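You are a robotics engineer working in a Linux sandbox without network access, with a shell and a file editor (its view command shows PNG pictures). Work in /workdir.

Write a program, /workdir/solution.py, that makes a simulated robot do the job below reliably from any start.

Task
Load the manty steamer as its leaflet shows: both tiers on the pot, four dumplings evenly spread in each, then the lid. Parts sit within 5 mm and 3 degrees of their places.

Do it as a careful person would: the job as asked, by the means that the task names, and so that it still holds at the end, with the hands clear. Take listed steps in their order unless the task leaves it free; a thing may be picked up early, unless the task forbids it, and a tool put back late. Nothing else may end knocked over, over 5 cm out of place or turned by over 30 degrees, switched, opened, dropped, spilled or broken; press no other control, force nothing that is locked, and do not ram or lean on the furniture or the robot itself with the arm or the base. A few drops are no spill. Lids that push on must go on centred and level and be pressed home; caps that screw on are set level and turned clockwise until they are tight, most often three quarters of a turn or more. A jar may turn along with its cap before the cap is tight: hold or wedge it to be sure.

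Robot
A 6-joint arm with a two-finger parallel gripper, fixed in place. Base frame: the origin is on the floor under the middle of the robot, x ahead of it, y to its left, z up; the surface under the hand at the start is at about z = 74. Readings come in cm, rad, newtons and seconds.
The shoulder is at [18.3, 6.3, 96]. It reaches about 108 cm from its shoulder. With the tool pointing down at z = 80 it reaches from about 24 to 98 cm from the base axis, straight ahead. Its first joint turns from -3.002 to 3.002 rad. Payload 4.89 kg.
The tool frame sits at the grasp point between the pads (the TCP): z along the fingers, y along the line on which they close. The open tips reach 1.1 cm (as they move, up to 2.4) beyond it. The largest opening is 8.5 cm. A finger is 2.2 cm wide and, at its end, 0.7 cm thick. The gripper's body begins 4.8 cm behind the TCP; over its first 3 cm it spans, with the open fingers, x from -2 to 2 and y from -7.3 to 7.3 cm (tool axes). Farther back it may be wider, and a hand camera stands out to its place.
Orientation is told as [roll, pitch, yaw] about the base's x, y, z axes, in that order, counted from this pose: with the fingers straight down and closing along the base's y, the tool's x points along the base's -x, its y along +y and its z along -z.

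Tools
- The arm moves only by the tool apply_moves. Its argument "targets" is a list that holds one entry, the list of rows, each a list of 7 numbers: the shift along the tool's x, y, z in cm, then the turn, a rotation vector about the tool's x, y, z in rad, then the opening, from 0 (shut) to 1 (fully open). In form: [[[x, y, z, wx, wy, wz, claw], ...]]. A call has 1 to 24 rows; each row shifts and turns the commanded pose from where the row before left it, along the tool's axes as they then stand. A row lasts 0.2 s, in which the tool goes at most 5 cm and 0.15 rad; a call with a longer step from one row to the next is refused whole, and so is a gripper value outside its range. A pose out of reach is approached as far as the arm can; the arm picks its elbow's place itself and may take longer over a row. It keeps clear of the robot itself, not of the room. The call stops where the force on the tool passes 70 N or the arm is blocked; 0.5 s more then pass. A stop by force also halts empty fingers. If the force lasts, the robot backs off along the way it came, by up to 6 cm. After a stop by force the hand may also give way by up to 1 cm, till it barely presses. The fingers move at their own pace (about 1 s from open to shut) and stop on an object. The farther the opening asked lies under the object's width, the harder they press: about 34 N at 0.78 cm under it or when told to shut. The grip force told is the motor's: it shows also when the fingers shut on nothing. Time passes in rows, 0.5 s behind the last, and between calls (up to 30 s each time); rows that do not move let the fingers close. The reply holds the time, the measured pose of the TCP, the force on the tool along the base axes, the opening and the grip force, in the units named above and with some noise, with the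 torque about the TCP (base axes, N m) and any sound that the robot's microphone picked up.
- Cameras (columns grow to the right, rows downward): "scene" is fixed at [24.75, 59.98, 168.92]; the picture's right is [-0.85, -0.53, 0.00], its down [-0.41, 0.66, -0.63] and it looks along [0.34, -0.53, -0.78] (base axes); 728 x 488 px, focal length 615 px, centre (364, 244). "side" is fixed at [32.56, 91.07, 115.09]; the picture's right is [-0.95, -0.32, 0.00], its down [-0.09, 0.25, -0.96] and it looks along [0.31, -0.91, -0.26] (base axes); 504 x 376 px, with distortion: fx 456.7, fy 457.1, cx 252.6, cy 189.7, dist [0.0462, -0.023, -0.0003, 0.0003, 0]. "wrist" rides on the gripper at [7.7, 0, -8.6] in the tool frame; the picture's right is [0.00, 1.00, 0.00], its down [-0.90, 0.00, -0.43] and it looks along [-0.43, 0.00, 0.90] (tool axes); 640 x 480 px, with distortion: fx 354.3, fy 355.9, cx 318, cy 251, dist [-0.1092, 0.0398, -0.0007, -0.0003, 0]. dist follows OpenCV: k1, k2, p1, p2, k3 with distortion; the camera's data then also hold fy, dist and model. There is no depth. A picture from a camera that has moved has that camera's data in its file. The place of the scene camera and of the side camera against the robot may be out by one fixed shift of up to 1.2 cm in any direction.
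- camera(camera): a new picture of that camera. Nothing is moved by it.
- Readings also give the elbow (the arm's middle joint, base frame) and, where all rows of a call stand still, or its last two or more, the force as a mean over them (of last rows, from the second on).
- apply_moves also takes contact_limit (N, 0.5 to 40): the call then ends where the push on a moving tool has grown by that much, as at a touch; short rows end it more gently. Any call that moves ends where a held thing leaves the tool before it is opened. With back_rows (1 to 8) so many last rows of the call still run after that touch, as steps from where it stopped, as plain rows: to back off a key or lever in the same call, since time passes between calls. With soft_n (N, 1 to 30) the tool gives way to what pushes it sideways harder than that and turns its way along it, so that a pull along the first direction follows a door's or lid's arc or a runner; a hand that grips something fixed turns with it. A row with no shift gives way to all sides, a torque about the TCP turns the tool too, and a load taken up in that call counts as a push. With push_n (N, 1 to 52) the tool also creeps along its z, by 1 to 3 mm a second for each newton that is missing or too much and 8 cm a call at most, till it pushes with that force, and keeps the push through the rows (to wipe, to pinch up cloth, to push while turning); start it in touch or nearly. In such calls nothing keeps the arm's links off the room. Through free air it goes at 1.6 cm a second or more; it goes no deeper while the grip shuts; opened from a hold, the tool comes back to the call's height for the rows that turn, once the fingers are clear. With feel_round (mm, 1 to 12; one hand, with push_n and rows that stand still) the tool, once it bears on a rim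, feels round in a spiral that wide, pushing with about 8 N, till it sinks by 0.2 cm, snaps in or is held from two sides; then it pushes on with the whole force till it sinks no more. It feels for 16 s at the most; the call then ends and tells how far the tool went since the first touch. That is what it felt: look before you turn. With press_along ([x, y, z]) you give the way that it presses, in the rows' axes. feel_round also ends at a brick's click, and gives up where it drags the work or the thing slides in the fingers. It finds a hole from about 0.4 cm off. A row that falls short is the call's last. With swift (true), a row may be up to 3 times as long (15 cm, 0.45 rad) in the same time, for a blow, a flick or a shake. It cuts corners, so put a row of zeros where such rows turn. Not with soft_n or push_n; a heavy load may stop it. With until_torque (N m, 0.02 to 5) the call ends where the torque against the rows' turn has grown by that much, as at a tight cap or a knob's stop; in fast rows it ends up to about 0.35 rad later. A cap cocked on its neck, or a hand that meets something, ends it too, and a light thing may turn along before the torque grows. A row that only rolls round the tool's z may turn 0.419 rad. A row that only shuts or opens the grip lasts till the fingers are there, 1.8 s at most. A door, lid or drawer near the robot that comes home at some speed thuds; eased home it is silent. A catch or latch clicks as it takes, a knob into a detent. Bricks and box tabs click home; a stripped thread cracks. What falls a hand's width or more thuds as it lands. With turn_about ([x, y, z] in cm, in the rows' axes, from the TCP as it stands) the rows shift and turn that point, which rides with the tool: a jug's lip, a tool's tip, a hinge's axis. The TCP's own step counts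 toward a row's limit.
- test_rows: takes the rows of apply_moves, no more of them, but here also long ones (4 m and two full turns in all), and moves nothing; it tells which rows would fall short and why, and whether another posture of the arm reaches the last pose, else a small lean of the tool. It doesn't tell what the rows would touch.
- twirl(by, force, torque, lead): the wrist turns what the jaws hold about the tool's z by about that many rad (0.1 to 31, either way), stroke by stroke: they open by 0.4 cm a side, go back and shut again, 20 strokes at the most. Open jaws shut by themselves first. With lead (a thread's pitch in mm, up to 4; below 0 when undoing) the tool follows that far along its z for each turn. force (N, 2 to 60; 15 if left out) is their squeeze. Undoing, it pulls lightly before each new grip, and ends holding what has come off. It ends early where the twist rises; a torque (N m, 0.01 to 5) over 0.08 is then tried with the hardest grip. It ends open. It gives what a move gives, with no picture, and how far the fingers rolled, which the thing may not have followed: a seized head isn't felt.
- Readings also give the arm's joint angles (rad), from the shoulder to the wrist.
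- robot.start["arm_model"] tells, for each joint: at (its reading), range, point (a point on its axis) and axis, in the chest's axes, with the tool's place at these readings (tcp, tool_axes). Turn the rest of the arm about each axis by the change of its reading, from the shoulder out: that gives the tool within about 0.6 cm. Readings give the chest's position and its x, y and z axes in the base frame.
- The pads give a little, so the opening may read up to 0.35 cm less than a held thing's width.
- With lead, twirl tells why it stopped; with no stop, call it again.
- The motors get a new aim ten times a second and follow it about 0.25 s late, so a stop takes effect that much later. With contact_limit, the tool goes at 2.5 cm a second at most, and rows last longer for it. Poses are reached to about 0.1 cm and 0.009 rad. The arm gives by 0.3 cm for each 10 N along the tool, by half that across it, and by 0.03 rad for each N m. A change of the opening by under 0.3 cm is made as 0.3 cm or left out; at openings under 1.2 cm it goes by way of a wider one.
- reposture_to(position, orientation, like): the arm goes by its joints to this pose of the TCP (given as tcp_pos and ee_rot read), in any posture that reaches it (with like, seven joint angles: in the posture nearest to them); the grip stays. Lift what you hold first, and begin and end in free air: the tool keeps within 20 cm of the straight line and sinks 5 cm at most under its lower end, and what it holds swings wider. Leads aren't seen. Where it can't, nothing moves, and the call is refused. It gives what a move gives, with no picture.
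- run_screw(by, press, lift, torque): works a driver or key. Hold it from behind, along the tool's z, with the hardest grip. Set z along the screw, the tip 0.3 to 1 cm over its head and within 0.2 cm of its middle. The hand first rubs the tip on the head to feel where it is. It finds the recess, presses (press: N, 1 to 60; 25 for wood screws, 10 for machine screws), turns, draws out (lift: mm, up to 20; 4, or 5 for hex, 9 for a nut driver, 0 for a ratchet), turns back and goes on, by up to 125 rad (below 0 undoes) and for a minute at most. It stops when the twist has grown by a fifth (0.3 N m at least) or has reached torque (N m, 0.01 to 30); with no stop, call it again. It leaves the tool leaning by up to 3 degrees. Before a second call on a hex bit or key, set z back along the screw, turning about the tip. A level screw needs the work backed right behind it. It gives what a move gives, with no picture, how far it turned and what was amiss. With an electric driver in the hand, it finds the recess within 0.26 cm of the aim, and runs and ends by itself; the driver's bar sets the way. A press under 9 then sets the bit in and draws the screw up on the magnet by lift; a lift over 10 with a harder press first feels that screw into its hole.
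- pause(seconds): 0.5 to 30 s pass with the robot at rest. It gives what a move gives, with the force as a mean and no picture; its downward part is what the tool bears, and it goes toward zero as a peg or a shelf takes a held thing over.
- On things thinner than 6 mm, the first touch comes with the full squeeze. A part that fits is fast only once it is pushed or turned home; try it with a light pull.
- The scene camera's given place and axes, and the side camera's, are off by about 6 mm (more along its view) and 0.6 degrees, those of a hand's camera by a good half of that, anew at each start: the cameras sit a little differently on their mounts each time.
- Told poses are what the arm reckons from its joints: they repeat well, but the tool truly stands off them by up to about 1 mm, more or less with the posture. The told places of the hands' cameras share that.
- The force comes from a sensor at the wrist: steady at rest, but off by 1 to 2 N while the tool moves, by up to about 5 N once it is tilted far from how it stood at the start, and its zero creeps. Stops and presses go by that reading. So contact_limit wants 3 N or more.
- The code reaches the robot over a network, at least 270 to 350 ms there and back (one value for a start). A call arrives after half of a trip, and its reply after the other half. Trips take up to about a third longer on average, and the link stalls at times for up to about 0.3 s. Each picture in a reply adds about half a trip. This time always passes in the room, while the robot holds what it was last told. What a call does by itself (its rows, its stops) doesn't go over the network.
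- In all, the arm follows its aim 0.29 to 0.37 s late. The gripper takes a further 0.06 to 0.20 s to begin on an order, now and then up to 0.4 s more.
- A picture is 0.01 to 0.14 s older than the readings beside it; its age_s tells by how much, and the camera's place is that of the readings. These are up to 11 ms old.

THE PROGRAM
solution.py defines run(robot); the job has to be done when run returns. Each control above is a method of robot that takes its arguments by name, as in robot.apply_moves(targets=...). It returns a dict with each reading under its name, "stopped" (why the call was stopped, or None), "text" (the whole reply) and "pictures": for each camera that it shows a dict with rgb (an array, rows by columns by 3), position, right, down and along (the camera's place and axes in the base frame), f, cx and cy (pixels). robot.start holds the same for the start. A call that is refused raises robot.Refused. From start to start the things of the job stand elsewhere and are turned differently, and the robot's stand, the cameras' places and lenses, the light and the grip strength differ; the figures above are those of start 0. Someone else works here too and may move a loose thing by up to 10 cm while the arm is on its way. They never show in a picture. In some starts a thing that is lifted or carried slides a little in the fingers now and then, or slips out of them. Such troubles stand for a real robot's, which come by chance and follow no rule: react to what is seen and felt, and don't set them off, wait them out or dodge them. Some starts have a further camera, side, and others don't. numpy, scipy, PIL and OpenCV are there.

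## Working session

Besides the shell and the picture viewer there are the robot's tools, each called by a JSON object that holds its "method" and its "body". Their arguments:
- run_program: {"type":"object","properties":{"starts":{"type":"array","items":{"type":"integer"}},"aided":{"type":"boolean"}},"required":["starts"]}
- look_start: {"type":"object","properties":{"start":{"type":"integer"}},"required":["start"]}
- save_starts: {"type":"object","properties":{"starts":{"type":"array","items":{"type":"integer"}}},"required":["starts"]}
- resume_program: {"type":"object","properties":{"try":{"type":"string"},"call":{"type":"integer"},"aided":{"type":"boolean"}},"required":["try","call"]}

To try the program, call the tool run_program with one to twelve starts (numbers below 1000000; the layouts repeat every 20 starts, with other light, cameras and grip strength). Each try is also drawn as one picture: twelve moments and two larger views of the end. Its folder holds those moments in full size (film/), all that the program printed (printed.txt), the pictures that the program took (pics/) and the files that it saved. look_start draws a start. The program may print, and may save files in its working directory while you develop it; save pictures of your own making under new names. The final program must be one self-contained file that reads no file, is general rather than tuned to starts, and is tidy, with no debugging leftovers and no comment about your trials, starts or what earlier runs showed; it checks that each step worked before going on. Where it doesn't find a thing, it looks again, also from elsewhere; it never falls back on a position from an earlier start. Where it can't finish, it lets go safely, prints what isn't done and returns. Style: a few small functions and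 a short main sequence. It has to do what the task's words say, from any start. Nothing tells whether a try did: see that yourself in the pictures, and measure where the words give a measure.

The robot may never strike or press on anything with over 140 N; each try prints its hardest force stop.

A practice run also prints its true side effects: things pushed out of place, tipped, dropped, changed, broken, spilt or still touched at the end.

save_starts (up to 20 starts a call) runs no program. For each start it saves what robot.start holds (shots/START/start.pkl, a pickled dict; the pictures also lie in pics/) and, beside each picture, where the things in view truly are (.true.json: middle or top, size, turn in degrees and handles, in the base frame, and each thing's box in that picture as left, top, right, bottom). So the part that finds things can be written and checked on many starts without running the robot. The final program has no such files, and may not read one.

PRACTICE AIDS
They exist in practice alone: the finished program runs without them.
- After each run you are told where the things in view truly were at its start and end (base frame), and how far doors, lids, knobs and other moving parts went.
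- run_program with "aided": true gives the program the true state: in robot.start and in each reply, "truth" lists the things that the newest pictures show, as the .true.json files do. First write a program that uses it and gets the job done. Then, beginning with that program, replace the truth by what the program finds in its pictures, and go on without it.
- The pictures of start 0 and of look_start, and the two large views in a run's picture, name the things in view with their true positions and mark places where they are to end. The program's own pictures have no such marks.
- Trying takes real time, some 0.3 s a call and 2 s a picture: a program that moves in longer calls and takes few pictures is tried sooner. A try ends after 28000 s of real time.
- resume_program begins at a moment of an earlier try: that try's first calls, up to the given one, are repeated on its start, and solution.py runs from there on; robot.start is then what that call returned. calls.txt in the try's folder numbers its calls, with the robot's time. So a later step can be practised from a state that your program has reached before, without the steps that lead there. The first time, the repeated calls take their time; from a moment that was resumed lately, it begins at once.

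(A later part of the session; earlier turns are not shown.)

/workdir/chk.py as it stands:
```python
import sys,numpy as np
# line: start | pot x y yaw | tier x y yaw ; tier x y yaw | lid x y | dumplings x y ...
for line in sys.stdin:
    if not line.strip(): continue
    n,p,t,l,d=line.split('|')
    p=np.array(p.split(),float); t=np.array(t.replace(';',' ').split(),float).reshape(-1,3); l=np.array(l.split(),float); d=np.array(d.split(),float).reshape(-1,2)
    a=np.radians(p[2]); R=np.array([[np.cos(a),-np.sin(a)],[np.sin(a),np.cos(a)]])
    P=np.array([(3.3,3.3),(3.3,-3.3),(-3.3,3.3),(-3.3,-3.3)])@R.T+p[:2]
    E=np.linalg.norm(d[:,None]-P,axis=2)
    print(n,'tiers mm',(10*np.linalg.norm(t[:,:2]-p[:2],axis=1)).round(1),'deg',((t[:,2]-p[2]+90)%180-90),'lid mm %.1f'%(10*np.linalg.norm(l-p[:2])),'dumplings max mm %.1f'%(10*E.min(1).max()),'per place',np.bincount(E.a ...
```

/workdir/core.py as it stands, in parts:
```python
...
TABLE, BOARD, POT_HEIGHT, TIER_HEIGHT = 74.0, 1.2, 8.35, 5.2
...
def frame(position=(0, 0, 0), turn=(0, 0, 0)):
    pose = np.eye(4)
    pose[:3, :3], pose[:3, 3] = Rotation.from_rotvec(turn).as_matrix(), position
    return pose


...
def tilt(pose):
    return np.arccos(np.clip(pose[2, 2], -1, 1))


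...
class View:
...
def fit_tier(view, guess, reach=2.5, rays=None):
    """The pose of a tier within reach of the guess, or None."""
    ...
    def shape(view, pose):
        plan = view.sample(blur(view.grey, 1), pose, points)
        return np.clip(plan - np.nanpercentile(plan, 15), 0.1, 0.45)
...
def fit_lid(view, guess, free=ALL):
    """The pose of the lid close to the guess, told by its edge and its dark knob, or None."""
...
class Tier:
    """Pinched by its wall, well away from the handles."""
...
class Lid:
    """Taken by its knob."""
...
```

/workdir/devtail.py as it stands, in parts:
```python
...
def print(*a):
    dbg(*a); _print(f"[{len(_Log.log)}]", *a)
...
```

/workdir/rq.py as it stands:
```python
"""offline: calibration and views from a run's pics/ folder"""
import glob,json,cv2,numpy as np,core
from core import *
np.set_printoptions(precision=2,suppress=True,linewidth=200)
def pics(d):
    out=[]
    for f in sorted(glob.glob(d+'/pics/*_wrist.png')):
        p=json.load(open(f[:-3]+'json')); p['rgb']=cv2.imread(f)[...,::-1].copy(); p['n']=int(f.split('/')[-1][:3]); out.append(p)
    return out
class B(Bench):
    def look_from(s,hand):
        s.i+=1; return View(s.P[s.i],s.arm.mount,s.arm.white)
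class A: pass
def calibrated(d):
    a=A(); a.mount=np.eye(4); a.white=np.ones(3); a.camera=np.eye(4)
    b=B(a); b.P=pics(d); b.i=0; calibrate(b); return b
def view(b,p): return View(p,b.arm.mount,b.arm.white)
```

{"method": "run_program", "body": {"starts": [430,431,432,433,434,435,436,437,438,439]}}

```text
start 430: the program ran to its end; ended at 521 s after 273 calls; force stops 0; side effects: none; picture: runs/043_start430/film.png
truly, at the start (base frame, cm): steamer pot middle [70.9, -7.2, 78.2], turned 178.0 degrees; steamer tier middle [56.4, 18.6, 76.8], turned -94.0 degrees; frozen dumpling middle [57.5, -26.9, 76.9], turned 92.0 degrees; frozen dumpling middle [57.7, -34.3, 76.9], turned 139.0 degrees; frozen dumpling middle [57.9, -41.7, 76.9], turned -174.0 degrees; frozen dumpling middle [63.8, -54.2, 75.7], turned 143.0 degrees; steamer tier middle [81.2, 16.1, 76.8], turned -171.0 degrees; frozen dumpling middle [49.4, -21.8, 76.3], turned 116.0 degrees; frozen dumpling middle [49.9, -34.5, 76.9], turned -33.0 degrees; frozen dumpling middle [50.1, -41.9, 76.9], turned 14.0 degrees; frozen dumpling middle [56.2, -48.6, 76.9], turned -70.0 degrees; steamer lid middle [81.1, -32.5, 76.9], turned -116.0 degrees
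truly, at the end (base frame, cm): steamer pot middle [70.9, -7.2, 78.2], turned 178.0 degrees; steamer tier middle [71.1, -7.2, 88.9], turned 178.0 degrees; frozen dumpling middle [74.5, -4.0, 83.6], turned -179.0 degrees; frozen dumpling middle [74.2, -10.5, 83.6], turned 129.0 degrees; frozen dumpling middle [68.0, -3.7, 83.6], turned -154.0 degrees; frozen dumpling middle [67.8, -10.3, 88.2], turned -126.0 degrees; steamer tier middle [71.1, -7.1, 84.3], turned 178.0 degrees; frozen dumpling middle [68.0, -3.8, 88.2], turned 145.0 degrees; frozen dumpling middle [74.5, -4.0, 88.2], turned 56.0 degrees; frozen dumpling middle [74.3, -10.5, 88.2], turned 25.0 degrees; frozen dumpling middle [67.7, -10.3, 83.6], turned 30.0 degrees; steamer lid middle [71.2, -7.2, 93.6], turned -119.0 degrees
truly, parts that move: light switch rocker turns from -7 (shut) to 7 (open) degrees: 7 at the start, 7 to 7 on the way, 7 at the end; pink bun box left outer wall turns from 90 (shut) to 0 (open) degrees: 0 at the start, 0 to 0 on the way, 0 at the end; pink bun box right front ear turns from 90 (shut) to 0 (open) degrees: -0 at the start, -0 to -0 on the way, -0 at the end; pink bun box right inner wall turns from 90 (shut) to 0 (open) degrees: 0 at the start, 0 to 0 on the way, 0 at the end; pink bun box front wall turns from 90 (shut) to 0 (open) degrees: 0 at the start, 0 to 0 on the way, 0 at the end
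Setback: the dumpling does not show where it was.

start 431: the program ran to its end; ended at 662 s after 361 calls; force stops 0; side effects: none; picture: runs/043_start431/film.png
truly, at the start (base frame, cm): steamer pot middle [64.2, -8.1, 78.2], turned -92.0 degrees; steamer tier middle [51.1, 18.1, 76.8], turned -93.0 degrees; frozen dumpling middle [54.9, -27.2, 76.9], turned 22.0 degrees; frozen dumpling middle [53.0, -35.4, 76.9], turned 136.0 degrees; frozen dumpling middle [52.8, -42.8, 76.9], turned -177.0 degrees; frozen dumpling middle [51.8, -55.5, 76.3], turned 8.0 degrees; steamer tier middle [74.2, 19.7, 76.8], turned -90.0 degrees; frozen dumpling middle [48.0, -28.0, 76.9], turned 174.0 degrees; frozen dumpling middle [42.6, -35.8, 76.9], turned 74.0 degrees; frozen dumpling middle [45.0, -42.6, 76.9], turned 11.0 degrees; frozen dumpling middle [43.1, -55.1, 76.4], turned 26.0 degrees; steamer lid middle [74.2, -37.0, 76.9], turned 45.0 degrees; dumpling board middle [49.0, -39.0, 74.6], turned -91.0 degrees
truly, at the end (base frame, cm): steamer pot middle [64.2, -8.1, 78.2], turned -92.0 degrees; steamer tier middle [64.2, -8.1, 84.3], turned -92.0 degrees; frozen dumpling middle [67.4, -11.6, 83.6], turned -59.0 degrees; frozen dumpling middle [60.8, -11.3, 83.6], turned -134.0 degrees; frozen dumpling middle [67.6, -4.8, 83.6], turned -97.0 degrees; frozen dumpling middle [67.3, -11.5, 88.2], turned 50.0 degrees; steamer tier middle [64.1, -8.2, 88.9], turned -92.0 degrees; frozen dumpling middle [67.5, -4.9, 88.2], turned -96.0 degrees; frozen dumpling middle [60.9, -4.8, 88.2], turned 83.0 degrees; frozen dumpling middle [60.9, -4.8, 83.6], turned 22.0 degrees; frozen dumpling middle [60.8, -11.3, 88.2], turned -17.0 degrees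; steamer lid middle [64.1, -8.2, 93.6], turned 44.0 degrees
truly, parts that move: pink bun box right front ear turns from 90 (shut) to 0 (open) degrees: -0 at the start, -0 to -0 on the way, -0 at the end
Setback: the dumpling does not show where it was.

start 432: the program ran to its end; ended at 519 s after 254 calls; force stops 0; side effects: none; picture: runs/043_start432/film.png
truly, at the start (base frame, cm): steamer pot middle [53.0, -23.7, 78.2], turned -93.0 degrees; steamer tier middle [42.6, 3.8, 76.8], turned -92.0 degrees; frozen dumpling middle [44.6, -42.4, 76.9], turned 90.0 degrees; frozen dumpling middle [46.6, -48.5, 76.9], turned -173.0 degrees; frozen dumpling middle [44.6, -57.2, 76.9], turned -176.0 degrees; frozen dumpling middle [50.3, -64.4, 76.3], turned 138.0 degrees; steamer tier middle [65.8, 3.7, 76.8], turned -81.0 degrees; frozen dumpling middle [34.7, -37.1, 76.3], turned -162.0 degrees; frozen dumpling middle [34.5, -46.1, 76.9], turned 147.0 degrees; frozen dumpling middle [36.8, -57.2, 76.9], turned 12.0 degrees; frozen dumpling middle [36.8, -64.6, 76.9], turned 59.0 degrees; steamer lid middle [61.8, -48.5, 76.9], turned 100.0 degrees; checked towel middle [46.9, 27.2, 76.0], its own corners [[43.9, 34.1, 74.1], [56.3, 29.2, 74.1], [58.5, 19.7, 74.1], [36.6, 25.2, 74.2]], 22% lying open; steamer leaflet middle [87.7, 15.7, 88.3], turned -90.0 degrees
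truly, at the end (base frame, cm): steamer pot middle [53.0, -23.7, 78.2], turned -93.0 degrees; steamer tier middle [53.1, -23.7, 84.3], turned -93.0 degrees; frozen dumpling middle [50.0, -20.3, 83.6], turned 100.0 degrees; frozen dumpling middle [56.5, -20.6, 83.6], turned 108.0 degrees; frozen dumpling middle [56.2, -27.1, 83.6], turned -138.0 degrees; frozen dumpling middle [49.4, -26.9, 88.2], turned -1.0 degrees; steamer tier middle [53.1, -23.7, 88.9], turned -93.0 degrees; frozen dumpling middle [56.1, -27.3, 88.2], turned -140.0 degrees; frozen dumpling middle [49.7, -26.8, 83.6], turned -103.0 degrees; frozen dumpling middle [50.0, -20.3, 88.2], turned 32.0 degrees; frozen dumpling middle [56.5, -20.5, 88.2], turned 179.0 degrees; steamer lid middle [53.1, -23.7, 93.6], turned 127.0 degrees
truly, parts that move: light switch rocker turns from -7 (shut) to 7 (open) degrees: 7 at the start, 7 to 7 on the way, 7 at the end
Setback: the fingers have missed the dumpling.

start 433: the program ran to its end; ended at 565 s after 249 calls; force stops 0; side effects: none; picture: runs/043_start433/film.png
truly, at the start (base frame, cm): steamer pot middle [64.7, -13.4, 78.2], turned 2.0 degrees; steamer tier middle [46.4, 13.7, 76.8], turned -93.0 degrees; frozen dumpling middle [49.6, -32.4, 76.9], turned 90.0 degrees; frozen dumpling middle [49.6, -39.8, 76.9], turned 137.0 degrees; frozen dumpling middle [49.6, -47.2, 76.9], turned -176.0 degrees; frozen dumpling middle [50.5, -58.0, 76.9], turned 34.0 degrees; steamer tier middle [67.9, 12.6, 76.8], turned -88.0 degrees; frozen dumpling middle [36.4, -32.2, 76.3], turned 129.0 degrees; frozen dumpling middle [41.8, -39.8, 76.9], turned -35.0 degrees; frozen dumpling middle [39.6, -47.9, 76.9], turned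 160.0 degrees; frozen dumpling middle [39.6, -56.9, 76.9], turned -155.0 degrees; steamer lid middle [66.5, -39.1, 76.9], turned -178.0 degrees; dumpling board middle [45.7, -43.5, 74.6], turned -90.0 degrees
truly, at the end (base frame, cm): steamer pot middle [64.7, -13.4, 78.2], turned 2.0 degrees; steamer tier middle [64.7, -13.3, 88.9], turned -178.0 degrees; frozen dumpling middle [68.0, -10.1, 83.6], turned -170.0 degrees; frozen dumpling middle [68.2, -16.5, 83.6], turned 157.0 degrees; frozen dumpling middle [61.3, -10.3, 83.6], turned -156.0 degrees; frozen dumpling middle [61.7, -17.0, 83.6], turned 155.0 degrees; steamer tier middle [64.8, -13.5, 84.3], turned 2.0 degrees; frozen dumpling middle [68.0, -10.0, 88.2], turned 5.0 degrees; frozen dumpling middle [68.2, -16.5, 88.2], turned -15.0 degrees; frozen dumpling middle [61.4, -10.2, 88.2], turned -171.0 degrees; frozen dumpling middle [61.6, -16.9, 88.2], turned -56.0 degrees; steamer lid middle [64.7, -13.4, 93.6], turned -145.0 degrees
truly, parts that move: light switch rocker turns from -7 (shut) to 7 (open) degrees: 7 at the start, 7 to 7 on the way, 7 at the end; pink bun box right front ear turns from 90 (shut) to 0 (open) degrees: -0 at the start, -0 to -0 on the way, -0 at the end
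Setback: the dumpling has slipped out of the fingers.

start 434: the program ran to its end; ended at 491 s after 233 calls; force stops 0; side effects: none; picture: runs/043_start434/film.png
truly, at the start (base frame, cm): steamer pot middle [50.7, -14.0, 78.2], turned -91.0 degrees; steamer tier middle [35.2, 14.0, 76.8], turned -88.0 degrees; frozen dumpling middle [40.6, -30.6, 76.9], turned -172.0 degrees; frozen dumpling middle [39.6, -39.8, 76.9], turned 137.0 degrees; frozen dumpling middle [39.6, -47.2, 76.9], turned -176.0 degrees; frozen dumpling middle [41.0, -60.2, 76.3], turned 43.0 degrees; steamer tier middle [58.2, 14.2, 76.8], turned -94.0 degrees; frozen dumpling middle [28.4, -26.9, 76.2], turned 25.0 degrees; frozen dumpling middle [31.8, -39.8, 76.9], turned -35.0 degrees; frozen dumpling middle [28.3, -47.1, 76.9], turned 71.0 degrees; frozen dumpling middle [30.6, -57.9, 76.9], turned 149.0 degrees; steamer lid middle [60.1, -43.6, 76.9], turned -50.0 degrees; dumpling board middle [35.7, -43.5, 74.6], turned -90.0 degrees
truly, at the end (base frame, cm): steamer pot middle [50.7, -14.0, 78.2], turned -91.0 degrees; steamer tier middle [50.8, -14.0, 88.9], turned -91.0 degrees; frozen dumpling middle [54.0, -17.4, 83.6], turned -172.0 degrees; frozen dumpling middle [47.3, -17.2, 83.6], turned 48.0 degrees; frozen dumpling middle [47.5, -10.6, 83.6], turned -156.0 degrees; frozen dumpling middle [47.2, -17.3, 88.2], turned -2.0 degrees; steamer tier middle [50.8, -13.9, 84.3], turned -91.0 degrees; frozen dumpling middle [54.1, -10.8, 88.2], turned -14.0 degrees; frozen dumpling middle [54.1, -10.7, 83.6], turned 75.0 degrees; frozen dumpling middle [54.0, -17.4, 88.2], turned 101.0 degrees; frozen dumpling middle [47.4, -10.6, 88.2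], turned 178.0 degrees; steamer lid middle [50.8, -14.1, 93.6], turned -21.0 degrees
truly, parts that move: light switch rocker turns from -7 (shut) to 7 (open) degrees: 7 at the start, 7 to 7 on the way, 7 at the end; pink bun box right front ear turns from 90 (shut) to 0 (open) degrees: -0 at the start, -0 to -0 on the way, -0 at the end; pink bun box front wall turns from 90 (shut) to 0 (open) degrees: 0 at the start, 0 to 0 on the way, 0 at the end

start 435: the program ran to its end; ended at 864 s after 454 calls; force stops 0; side effects: none; picture: runs/043_start435/film.png
truly, at the start (base frame, cm): steamer pot middle [52.9, -24.3, 78.2], turned -91.0 degrees; steamer tier middle [41.9, 3.0, 76.8], turned -81.0 degrees; frozen dumpling middle [46.3, -41.5, 76.9], turned 139.0 degrees; frozen dumpling middle [44.6, -49.8, 76.9], turned 137.0 degrees; frozen dumpling middle [44.6, -57.2, 76.9], turned -176.0 degrees; frozen dumpling middle [48.0, -64.4, 76.9], turned -36.0 degrees; steamer tier middle [69.1, 3.7, 76.8], turned -85.0 degrees; frozen dumpling middle [37.3, -38.6, 76.9], turned -39.0 degrees; frozen dumpling middle [36.8, -49.8, 76.9], turned -35.0 degrees; frozen dumpling middle [36.8, -57.2, 76.9], turned 12.0 degrees; frozen dumpling middle [32.9, -69.7, 76.3], turned 143.0 degrees; steamer lid middle [65.3, -50.2, 76.9], turned 17.0 degrees; steamer leaflet middle [91.4, 6.0, 88.3], turned -90.0 degrees
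truly, at the end (base frame, cm): steamer pot middle [52.9, -24.3, 78.2], turned -91.0 degrees; steamer tier middle [53.0, -24.3, 84.3], turned -91.0 degrees; frozen dumpling middle [56.3, -27.6, 83.6], turned 55.0 degrees; frozen dumpling middle [49.7, -27.6, 83.6], turned 47.0 degrees; frozen dumpling middle [49.8, -21.0, 83.6], turned -176.0 degrees; frozen dumpling middle [49.8, -21.0, 88.2], turned -177.0 degrees; steamer tier middle [53.1, -24.3, 88.9], turned -91.0 degrees; frozen dumpling middle [56.3, -21.1, 88.2], turned -113.0 degrees; frozen dumpling middle [56.4, -21.1, 83.6], turned 80.0 degrees; frozen dumpling middle [56.3, -27.7, 88.2], turned 32.0 degrees; frozen dumpling middle [49.5, -27.8, 88.2], turned 112.0 degrees; steamer lid middle [53.1, -24.3, 93.6], turned 52.0 degrees
truly, parts that move: pink bun box right outer wall turns from 90 (shut) to 0 (open) degrees: 0 at the start, 0 to 0 on the way, 0 at the end; light switch rocker turns from -7 (shut) to 7 (open) degrees: 7 at the start, 7 to 7 on the way, 7 at the end; pink bun box left back ear turns from 90 (shut) to 0 (open) degrees: 0 at the start, 0 to 0 on the way, 0 at the end; pink bun box left inner wall turns from 90 (shut) to 0 (open) degrees: 0 at the start, 0 to 0 on the way, 0 at the end; pink bun box front wall turns from 90 (shut) to 0 (open) degrees: 0 at the start, 0 to 0 on the way, 0 at the end
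Setback: the dumpling has slipped out of the fingers.
Setback: the fingers were stopped on the way to the dumpling.
Setback: the lid has slipped out of the fingers.

start 436: the program ran to its end; ended at 468 s after 228 calls; force stops 0; side effects: none; picture: runs/043_start436/film.png
truly, at the start (base frame, cm): steamer pot middle [56.8, -20.0, 78.2], turned -90.0 degrees; steamer tier middle [47.2, 7.5, 76.8], turned -89.0 degrees; frozen dumpling middle [53.6, -36.4, 76.9], turned 178.0 degrees; frozen dumpling middle [50.5, -43.6, 76.9], turned 2.0 degrees; frozen dumpling middle [51.9, -56.5, 76.9], turned 2.0 degrees; frozen dumpling middle [52.2, -62.9, 76.9], turned 100.0 degrees; steamer tier middle [69.8, 8.3, 76.8], turned -91.0 degrees; frozen dumpling middle [36.6, -33.4, 76.3], turned 160.0 degrees; frozen dumpling middle [41.8, -44.8, 76.9], turned -35.0 degrees; frozen dumpling middle [41.8, -52.2, 76.9], turned 12.0 degrees; frozen dumpling middle [36.2, -61.8, 76.3], turned -121.0 degrees; steamer lid middle [68.9, -44.6, 76.9], turned -94.0 degrees; dumpling board middle [45.7, -48.5, 74.6], turned -90.0 degrees
truly, at the end (base frame, cm): steamer pot middle [56.8, -20.0, 78.2], turned -90.0 degrees; steamer tier middle [56.8, -20.0, 84.3], turned -90.0 degrees; frozen dumpling middle [60.1, -23.4, 83.6], turned 68.0 degrees; frozen dumpling middle [53.4, -23.3, 83.6], turned -97.0 degrees; frozen dumpling middle [53.5, -16.7, 88.2], turned 22.0 degrees; frozen dumpling middle [60.1, -16.7, 88.2], turned -150.0 degrees; steamer tier middle [56.8, -19.9, 88.9], turned -90.0 degrees; frozen dumpling middle [53.3, -23.3, 88.2], turned 60.0 degrees; frozen dumpling middle [60.1, -16.8, 83.6], turned 65.0 degrees; frozen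 dumpling middle [53.5, -16.7, 83.6], turned 42.0 degrees; frozen dumpling middle [60.0, -23.3, 88.2], turned -176.0 degrees; steamer lid middle [56.8, -20.0, 93.6], turned -64.0 degrees
truly, parts that move: pink bun box left front ear turns from 90 (shut) to 0 (open) degrees: -0 at the start, -0 to -0 on the way, -0 at the end; pink bun box right front ear turns from 90 (shut) to 0 (open) degrees: -0 at the start, -0 to -0 on the way, -0 at the end; light switch rocker turns from -7 (shut) to 7 (open) degrees: 7 at the start, 7 to 7 on the way, 7 at the end; pink bun box left inner wall turns from 90 (shut) to 0 (open) degrees: 0 at the start, 0 to 0 on the way, 0 at the end; pink bun box left outer wall turns from 90 (shut) to 0 (open) degrees: 0 at the start, 0 to 0 on the way, 0 at the end

start 437: the program ran to its end; ended at 526 s after 258 calls; force stops 0; side effects: none; picture: runs/043_start437/film.png
truly, at the start (base frame, cm): steamer pot middle [63.0, -29.5, 78.2], turned -91.0 degrees; steamer tier middle [47.2, -2.3, 76.8], turned -89.0 degrees; frozen dumpling middle [48.9, -47.0, 76.9], turned 91.0 degrees; frozen dumpling middle [49.0, -54.4, 76.9], turned 138.0 degrees; frozen dumpling middle [49.6, -62.8, 76.9], turned -91.0 degrees; frozen dumpling middle [51.1, -71.7, 76.9], turned -176.0 degrees; steamer tier middle [68.0, -2.5, 76.8], turned -90.0 degrees; frozen dumpling middle [41.1, -47.2, 76.9], turned -81.0 degrees; frozen dumpling middle [41.2, -54.6, 76.9], turned -34.0 degrees; frozen dumpling middle [41.4, -62.0, 76.9], turned 13.0 degrees; frozen dumpling middle [41.6, -69.4, 76.9], turned 60.0 degrees; steamer lid middle [71.1, -58.7, 76.9], turned -118.0 degrees
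truly, at the end (base frame, cm): steamer pot middle [63.0, -29.5, 78.2], turned -91.0 degrees; steamer tier middle [63.0, -29.5, 88.9], turned -91.0 degrees; frozen dumpling middle [66.3, -32.8, 83.6], turned -178.0 degrees; frozen dumpling middle [59.7, -32.8, 83.6], turned -132.0 degrees; frozen dumpling middle [59.8, -26.1, 88.2], turned -41.0 degrees; frozen dumpling middle [59.7, -32.8, 88.2], turned 124.0 degrees; steamer tier middle [62.9, -29.5, 84.3], turned -90.0 degrees; frozen dumpling middle [59.7, -26.2, 83.6], turned -61.0 degrees; frozen dumpling middle [66.4, -26.1, 83.6], turned -94.0 degrees; frozen dumpling middle [66.4, -26.2, 88.2], turned -47.0 degrees; frozen dumpling middle [66.4, -32.7, 88.2], turned 100.0 degrees; steamer lid middle [62.9, -29.5, 93.6], turned -88.0 degrees
truly, parts that move: light switch rocker turns from -7 (shut) to 7 (open) degrees: 7 at the start, 7 to 7 on the way, 7 at the end; pink bun box left front ear turns from 90 (shut) to 0 (open) degrees: -0 at the start, -0 to -0 on the way, -0 at the end; pink bun box right front ear turns from 90 (shut) to 0 (open) degrees: -0 at the start, -0 to -0 on the way, -0 at the end
Setback: the fingers have missed the dumpling.

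start 438: the program ran to its end; ended at 568 s after 254 calls; force stops 0; side effects: none; picture: runs/043_start438/film.png
truly, at the start (base frame, cm): steamer pot middle [58.3, -8.3, 78.2], turned -92.0 degrees; steamer tier middle [45.1, 18.1, 76.8], turned -90.0 degrees; frozen dumpling middle [52.6, -26.3, 76.9], turned 150.0 degrees; frozen dumpling middle [43.2, -35.1, 76.9], turned 125.0 degrees; frozen dumpling middle [49.6, -42.2, 76.9], turned -176.0 degrees; frozen dumpling middle [44.8, -52.3, 76.9], turned -98.0 degrees; steamer tier middle [69.2, 19.8, 76.8], turned -95.0 degrees; frozen dumpling middle [38.7, -21.7, 76.2], turned -128.0 degrees; frozen dumpling middle [40.3, -43.3, 76.9], turned -167.0 degrees; frozen dumpling middle [52.7, -49.4, 76.9], turned -107.0 degrees; frozen dumpling middle [35.9, -52.7, 76.2], turned 105.0 degrees; steamer lid middle [71.0, -37.3, 76.9], turned -137.0 degrees; dumpling board middle [45.7, -38.5, 74.6], turned -90.0 degrees; kefir jar lid middle [57.0, -68.2, 74.7], turned 90.0 degrees
truly, at the end (base frame, cm): steamer pot middle [58.3, -8.3, 78.2], turned -92.0 degrees; steamer tier middle [58.2, -8.3, 84.3], turned -92.0 degrees; frozen dumpling middle [55.0, -4.9, 83.6], turned 63.0 degrees; frozen dumpling middle [61.7, -5.0, 83.6], turned -135.0 degrees; frozen dumpling middle [54.8, -11.5, 83.6], turned 104.0 degrees; frozen dumpling middle [61.4, -11.6, 88.2], turned -109.0 degrees; steamer tier middle [58.3, -8.2, 88.9], turned -92.0 degrees; frozen dumpling middle [55.1, -4.8, 88.2], turned -95.0 degrees; frozen dumpling middle [61.7, -5.0, 88.2], turned -93.0 degrees; frozen dumpling middle [61.5, -11.7, 83.6], turned -126.0 degrees; frozen dumpling middle [54.8, -11.3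, 88.2], turned 147.0 degrees; steamer lid middle [58.3, -8.3, 93.6], turned -139.0 degrees
Setback: the dumpling has slipped out of the fingers.
Setback: the dumpling has slipped out of the fingers.

start 439: the program ran to its end; ended at 487 s after 247 calls; force stops 0; side effects: none; picture: runs/043_start439/film.png
truly, at the start (base frame, cm): steamer pot middle [66.6, -25.8, 78.2], turned 100.0 degrees; steamer tier middle [47.0, 2.5, 76.8], turned -90.0 degrees; frozen dumpling middle [49.6, -38.8, 76.9], turned -133.0 degrees; frozen dumpling middle [48.0, -49.3, 76.9], turned -16.0 degrees; frozen dumpling middle [49.6, -57.2, 76.9], turned -176.0 degrees; frozen dumpling middle [52.3, -68.2, 76.9], turned -19.0 degrees; steamer tier middle [68.0, 2.5, 76.8], turned -90.0 degrees; frozen dumpling middle [36.3, -42.4, 76.3], turned -71.0 degrees; frozen dumpling middle [38.4, -50.9, 76.9], turned 64.0 degrees; frozen dumpling middle [40.4, -59.4, 76.9], turned -77.0 degrees; frozen dumpling middle [36.5, -68.4, 76.3], turned -101.0 degrees; steamer lid middle [67.9, -54.6, 76.9], turned -168.0 degrees
truly, at the end (base frame, cm): steamer pot middle [66.6, -25.8, 78.2], turned 100.0 degrees; steamer tier middle [66.6, -25.9, 88.9], turned -80.0 degrees; frozen dumpling middle [62.8, -23.2, 88.2], turned -113.0 degrees; frozen dumpling middle [70.3, -28.6, 83.6], turned 5.0 degrees; frozen dumpling middle [69.4, -21.9, 83.6], turned -55.0 degrees; frozen dumpling middle [63.7, -29.7, 88.2], turned -85.0 degrees; steamer tier middle [66.6, -25.8, 84.3], turned -80.0 degrees; frozen dumpling middle [63.8, -29.5, 83.6], turned -19.0 degrees; frozen dumpling middle [62.8, -23.2, 83.6], turned 94.0 degrees; frozen dumpling middle [70.4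, -28.6, 88.2], turned -48.0 degrees; frozen dumpling middle [69.1, -22.0, 88.2], turned 95.0 degrees; steamer lid middle [66.5, -25.9, 93.6], turned -159.0 degrees; bun box leaflet middle [96.4, -41.0, 88.3], turned -90.0 degrees
truly, parts that move: pink bun box right front ear turns from 90 (shut) to 0 (open) degrees: -0 at the start, -0 to -0 on the way, -0 at the end
```

```bash
cd /workdir && python3 chk.py <<'E'
430|70.9 -7.2 178|71.1 -7.2 178;71.1 -7.1 178|71.2 -7.2|74.5 -4.0 74.2 -10.5 68.0 -3.7 67.8 -10.3 68.0 -3.8 74.5 -4.0 74.3 -10.5 67.7 -10.3
431|64.2 -8.1 -92|64.2 -8.1 -92;64.1 -8.2 -92|64.1 -8.2|67.4 -11.6 60.8 -11.3 67.6 -4.8 67.3 -11.5 67.5 -4.9 60.9 -4.8 60.9 -4.8 60.8 -11.3
432|53.0 -23.7 -93|53.1 -23.7 -93;53.1 -23.7 -93|53.1 -23.7|50.0 -20.3 56.5 -20.6 56.2 -27.1 49.4 -26.9 56.1 -27.3 49.7 -26.8 50.0 -20.3 56.5 -20.5
433|64.7 -13.4 2|64.7 -13.3 -178;64.8 -13.5 2|64.7 -13.4|68.0 -10.1 68.2 -16.5 61.3 -10.3 61.7 -17.0 68.0 -10.0 68.2 -16.5 61.4 -10.2 61.6 -16.9
434|50.7 -14.0 -91|50.8 -14.0 -91;50.8 -13.9 -91|50.8 -14.1|54.0 -17.4 47.3 -17.2 47.5 -10.6 47.2 -17.3 54.1 -10.8 54.1 -10.7 54.0 -17.4 47.4 -10.6
435|52.9 -24.3 -91|53.0 -24.3 -91;53.1 -24.3 -91|53.1 -24.3|56.3 -27.6 49.7 -27.6 49.8 -21.0 49.8 -21.0 56.3 -21.1 56.4 -21.1 56.3 -27.7 49.5 -27.8
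436|56.8 -20.0 -90|56.8 -20.0 -90;56.8 -19.9 -90|56.8 -20.0|60.1 -23.4 53.4 -23.3 53.5 -16.7 60.1 -16.7 53.3 -23.3 60.1 -16.8 53.5 -16.7 60.0 -23.3
437|63.0 -29.5 -91|63.0 -29.5 -91;62.9 -29.5 -90|62.9 -29.5|66.3 -32.8 59.7 -32.8 59.8 -26.1 59.7 -32.8 59.7 -26.2 66.4 -26.1 66.4 -26.2 66.4 -32.7
438|58.3 -8.3 -92|58.2 -8.3 -92;58.3 -8.2 -92|58.3 -8.3|55.0 -4.9 61.7 -5.0 54.8 -11.5 61.4 -11.6 55.1 -4.8 61.7 -5.0 61.5 -11.7 54.8 -11.3
439|66.6 -25.8 100|66.6 -25.9 -80;66.6 -25.8 -80|66.5 -25.9|62.8 -23.2 70.3 -28.6 69.4 -21.9 63.7 -29.7 63.8 -29.5 62.8 -23.2 70.4 -28.6 69.1 -22.0
E
cat runs/042_*/printed.txt runs/043_*/printed.txt | sort | uniq -c; md5sum solution.py runs/042_start420/solution.py runs/043_start439/solution.py; grep -n -i -E "open\(|pickle|truth|dbg|debug|trial run|start [0-9]" solution.py; grep -n "^import\|^from\|print(" solution.py
python3 - <<'E'
import cv2,glob,numpy as np
fs=sorted(glob.glob('runs/043_start431/pics/*_wrist.png'))[12:]
T=[]
for f in fs:
    t=cv2.resize(cv2.imread(f),(140,105),interpolation=cv2.INTER_AREA); cv2.putText(t,f.split('/')[-1][:3],(1,13),0,0.45,(0,0,255),1); T.append(t)
while len(T)%11: T.append(T[0]*0)
cv2.imwrite('v/m431.png',np.vstack([np.hstack(T[k:k+11]) for k in range(0,len(T),11)]))
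E
```

```text
430 tiers mm [2.  2.2] deg [0. 0.] lid mm 3.0 dumplings max mm 3.2 per place [2 2 2 2]
431 tiers mm [0.  1.4] deg [0. 0.] lid mm 1.4 dumplings max mm 1.6 per place [2 2 2 2]
432 tiers mm [1. 1.] deg [0. 0.] lid mm 1.0 dumplings max mm 1.7 per place [2 2 2 2]
433 tiers mm [1.  1.4] deg [0. 0.] lid mm 0.0 dumplings max mm 2.6 per place [2 2 2 2]
434 tiers mm [1.  1.4] deg [0. 0.] lid mm 1.4 dumplings max mm 1.5 per place [2 2 2 2]
435 tiers mm [1. 2.] deg [0. 0.] lid mm 2.0 dumplings max mm 2.6 per place [2 2 2 2]
436 tiers mm [0. 1.] deg [0. 0.] lid mm 0.0 dumplings max mm 2.0 per place [2 2 2 2]
437 tiers mm [0. 1.] deg [0. 1.] lid mm 1.0 dumplings max mm 2.2 per place [2 2 2 2]
438 tiers mm [1. 1.] deg [0. 0.] lid mm 0.0 dumplings max mm 2.0 per place [2 2 2 2]
439 tiers mm [1. 0.] deg [0. 0.] lid mm 1.4 dumplings max mm 2.4 per place [2 2 2 2]
      5 Setback: the dumpling does not show where it was.
      5 Setback: the dumpling has slipped out of the fingers.
      3 Setback: the fingers have missed the dumpling.
      1 Setback: the fingers were stopped on the way to the dumpling.
      1 Setback: the lid has slipped out of the fingers.
29a3620b69b5a2be77a94d07d1e193ff  solution.py
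29a3620b69b5a2be77a94d07d1e193ff  runs/042_start420/solution.py
29a3620b69b5a2be77a94d07d1e193ff  runs/043_start439/solution.py
8:import cv2
9:import numpy as np
10:from scipy.ndimage import maximum_filter1d
11:from scipy.optimize import least_squares, linear_sum_assignment
12:from scipy.spatial import cKDTree
13:from scipy.spatial.transform import Rotation
986:            print(f"Setback: {trouble}.")
998:        print(f"Not done: {bench.tiers_on()} of 2 tiers are on, the top one with "
```

View /workdir/v/m431.png

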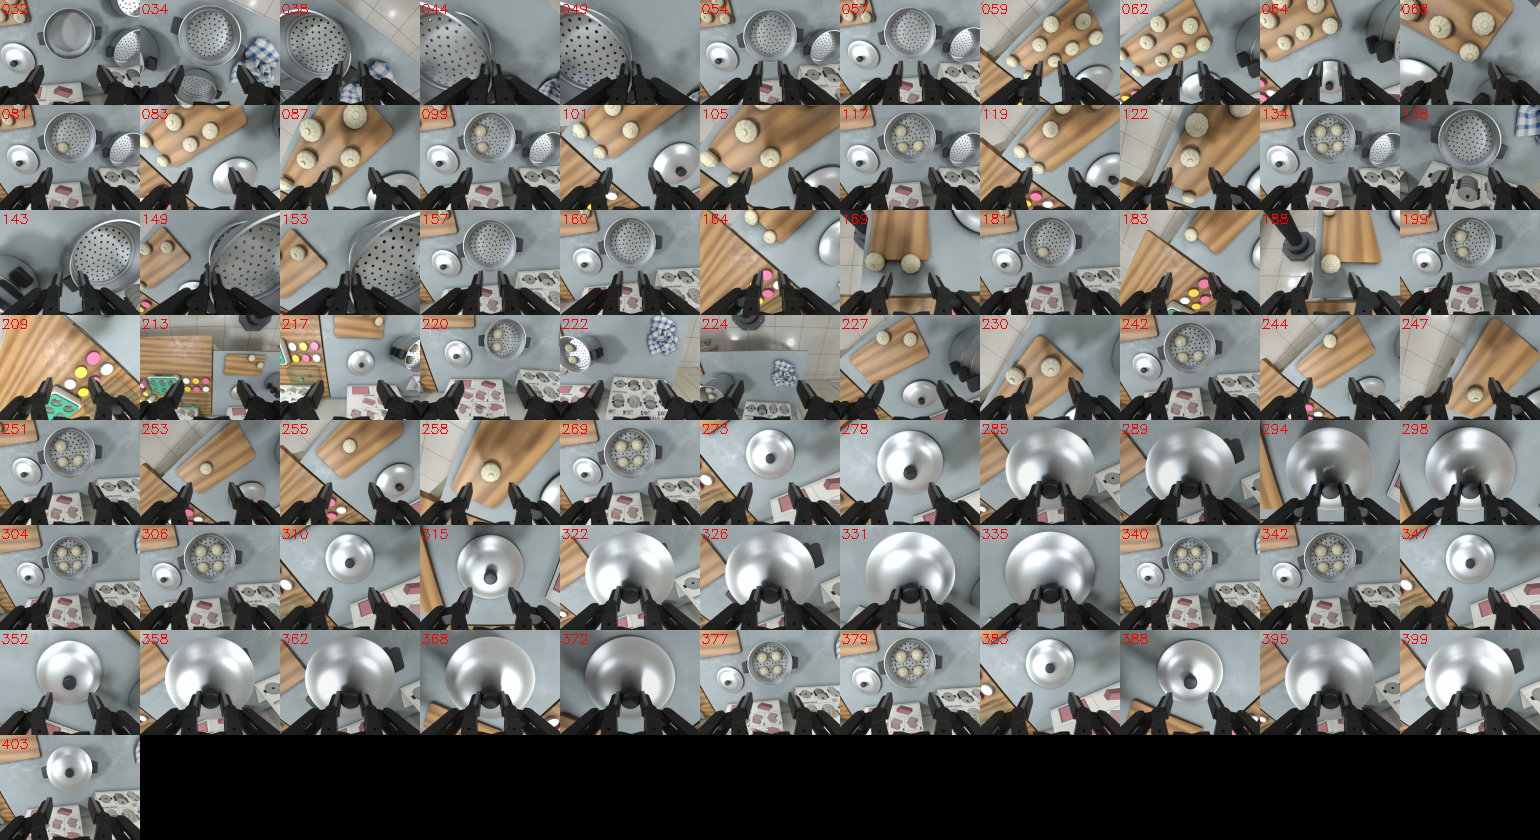

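```bash
cd /workdir && cat > t31.py <<'E'
from rq import *
b=calibrated('runs/043_start431')
P={p['n']:p for p in b.P}
seat=b.table+POT_HEIGHT+2*(TIER_HEIGHT+Tier.seat)+Lid.seat
print('table %.2f seat %.2f'%(b.table,seat))
for n in (289,326,362,399,403):
    t=fit_lid(view(b,P[n]),frame((64.2,-8.1,seat)))
    print(n,t[:3,3],'rise %.2f tilt %.1f'%(t[2,3]-seat,np.degrees(tilt(t))))
for n in (269,306,342,379):
    t=fit_tier(view(b,P[n]),frame((64.2,-8.1,seat-Lid.seat-TIER_HEIGHT))); print(n,'tier',t[:3,3])
E
python3 t31.py; python3 -c "
import cv2
a=cv2.imread('runs/043_start435/film.png'); print(a.shape); cv2.imwrite('v/a.png',cv2.resize(a,None,fx=1300/a.shape[1],fy=1300/a.shape[1],interpolation=cv2.INTER_AREA))"
```

```text
table 74.02 seat 91.94
289 [64.   -8.13 91.95] rise 0.01 tilt 0.4
326 [63.87 -8.25 92.14] rise 0.20 tilt 3.2
362 [63.96 -8.28 92.15] rise 0.22 tilt 2.8
399 [63.9  -8.27 92.12] rise 0.18 tilt 2.5
403 [63.97 -8.15 92.14] rise 0.20 tilt 2.5
269 tier [63.95 -8.15 86.34]
306 tier [63.93 -8.14 86.32]
342 tier [63.96 -8.16 86.33]
379 tier [63.94 -8.14 86.32]
(1000, 1280, 3)
```

View /workdir/v/a.png

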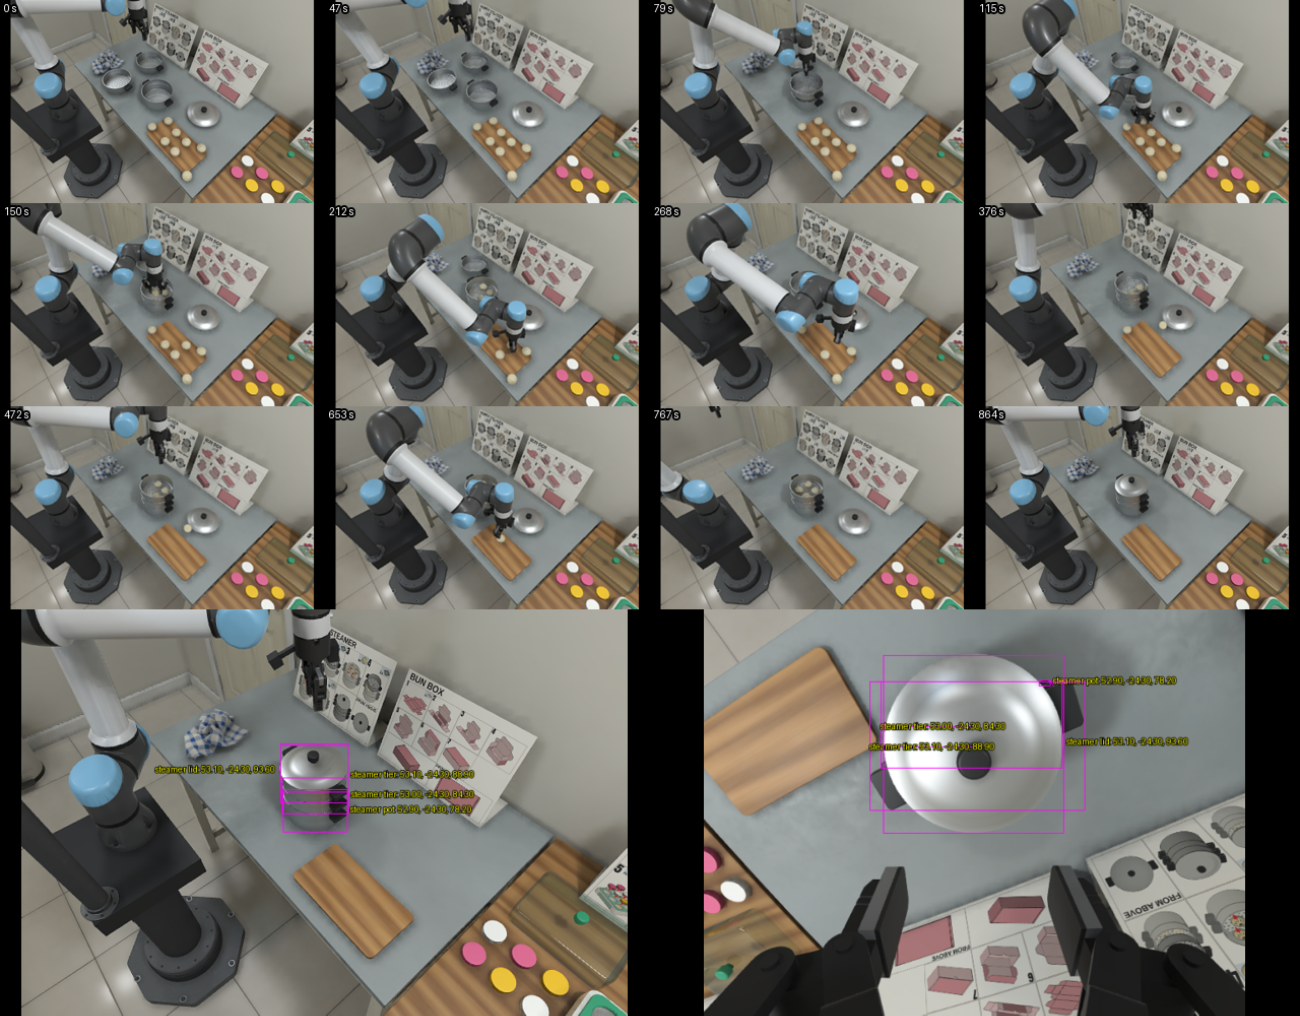

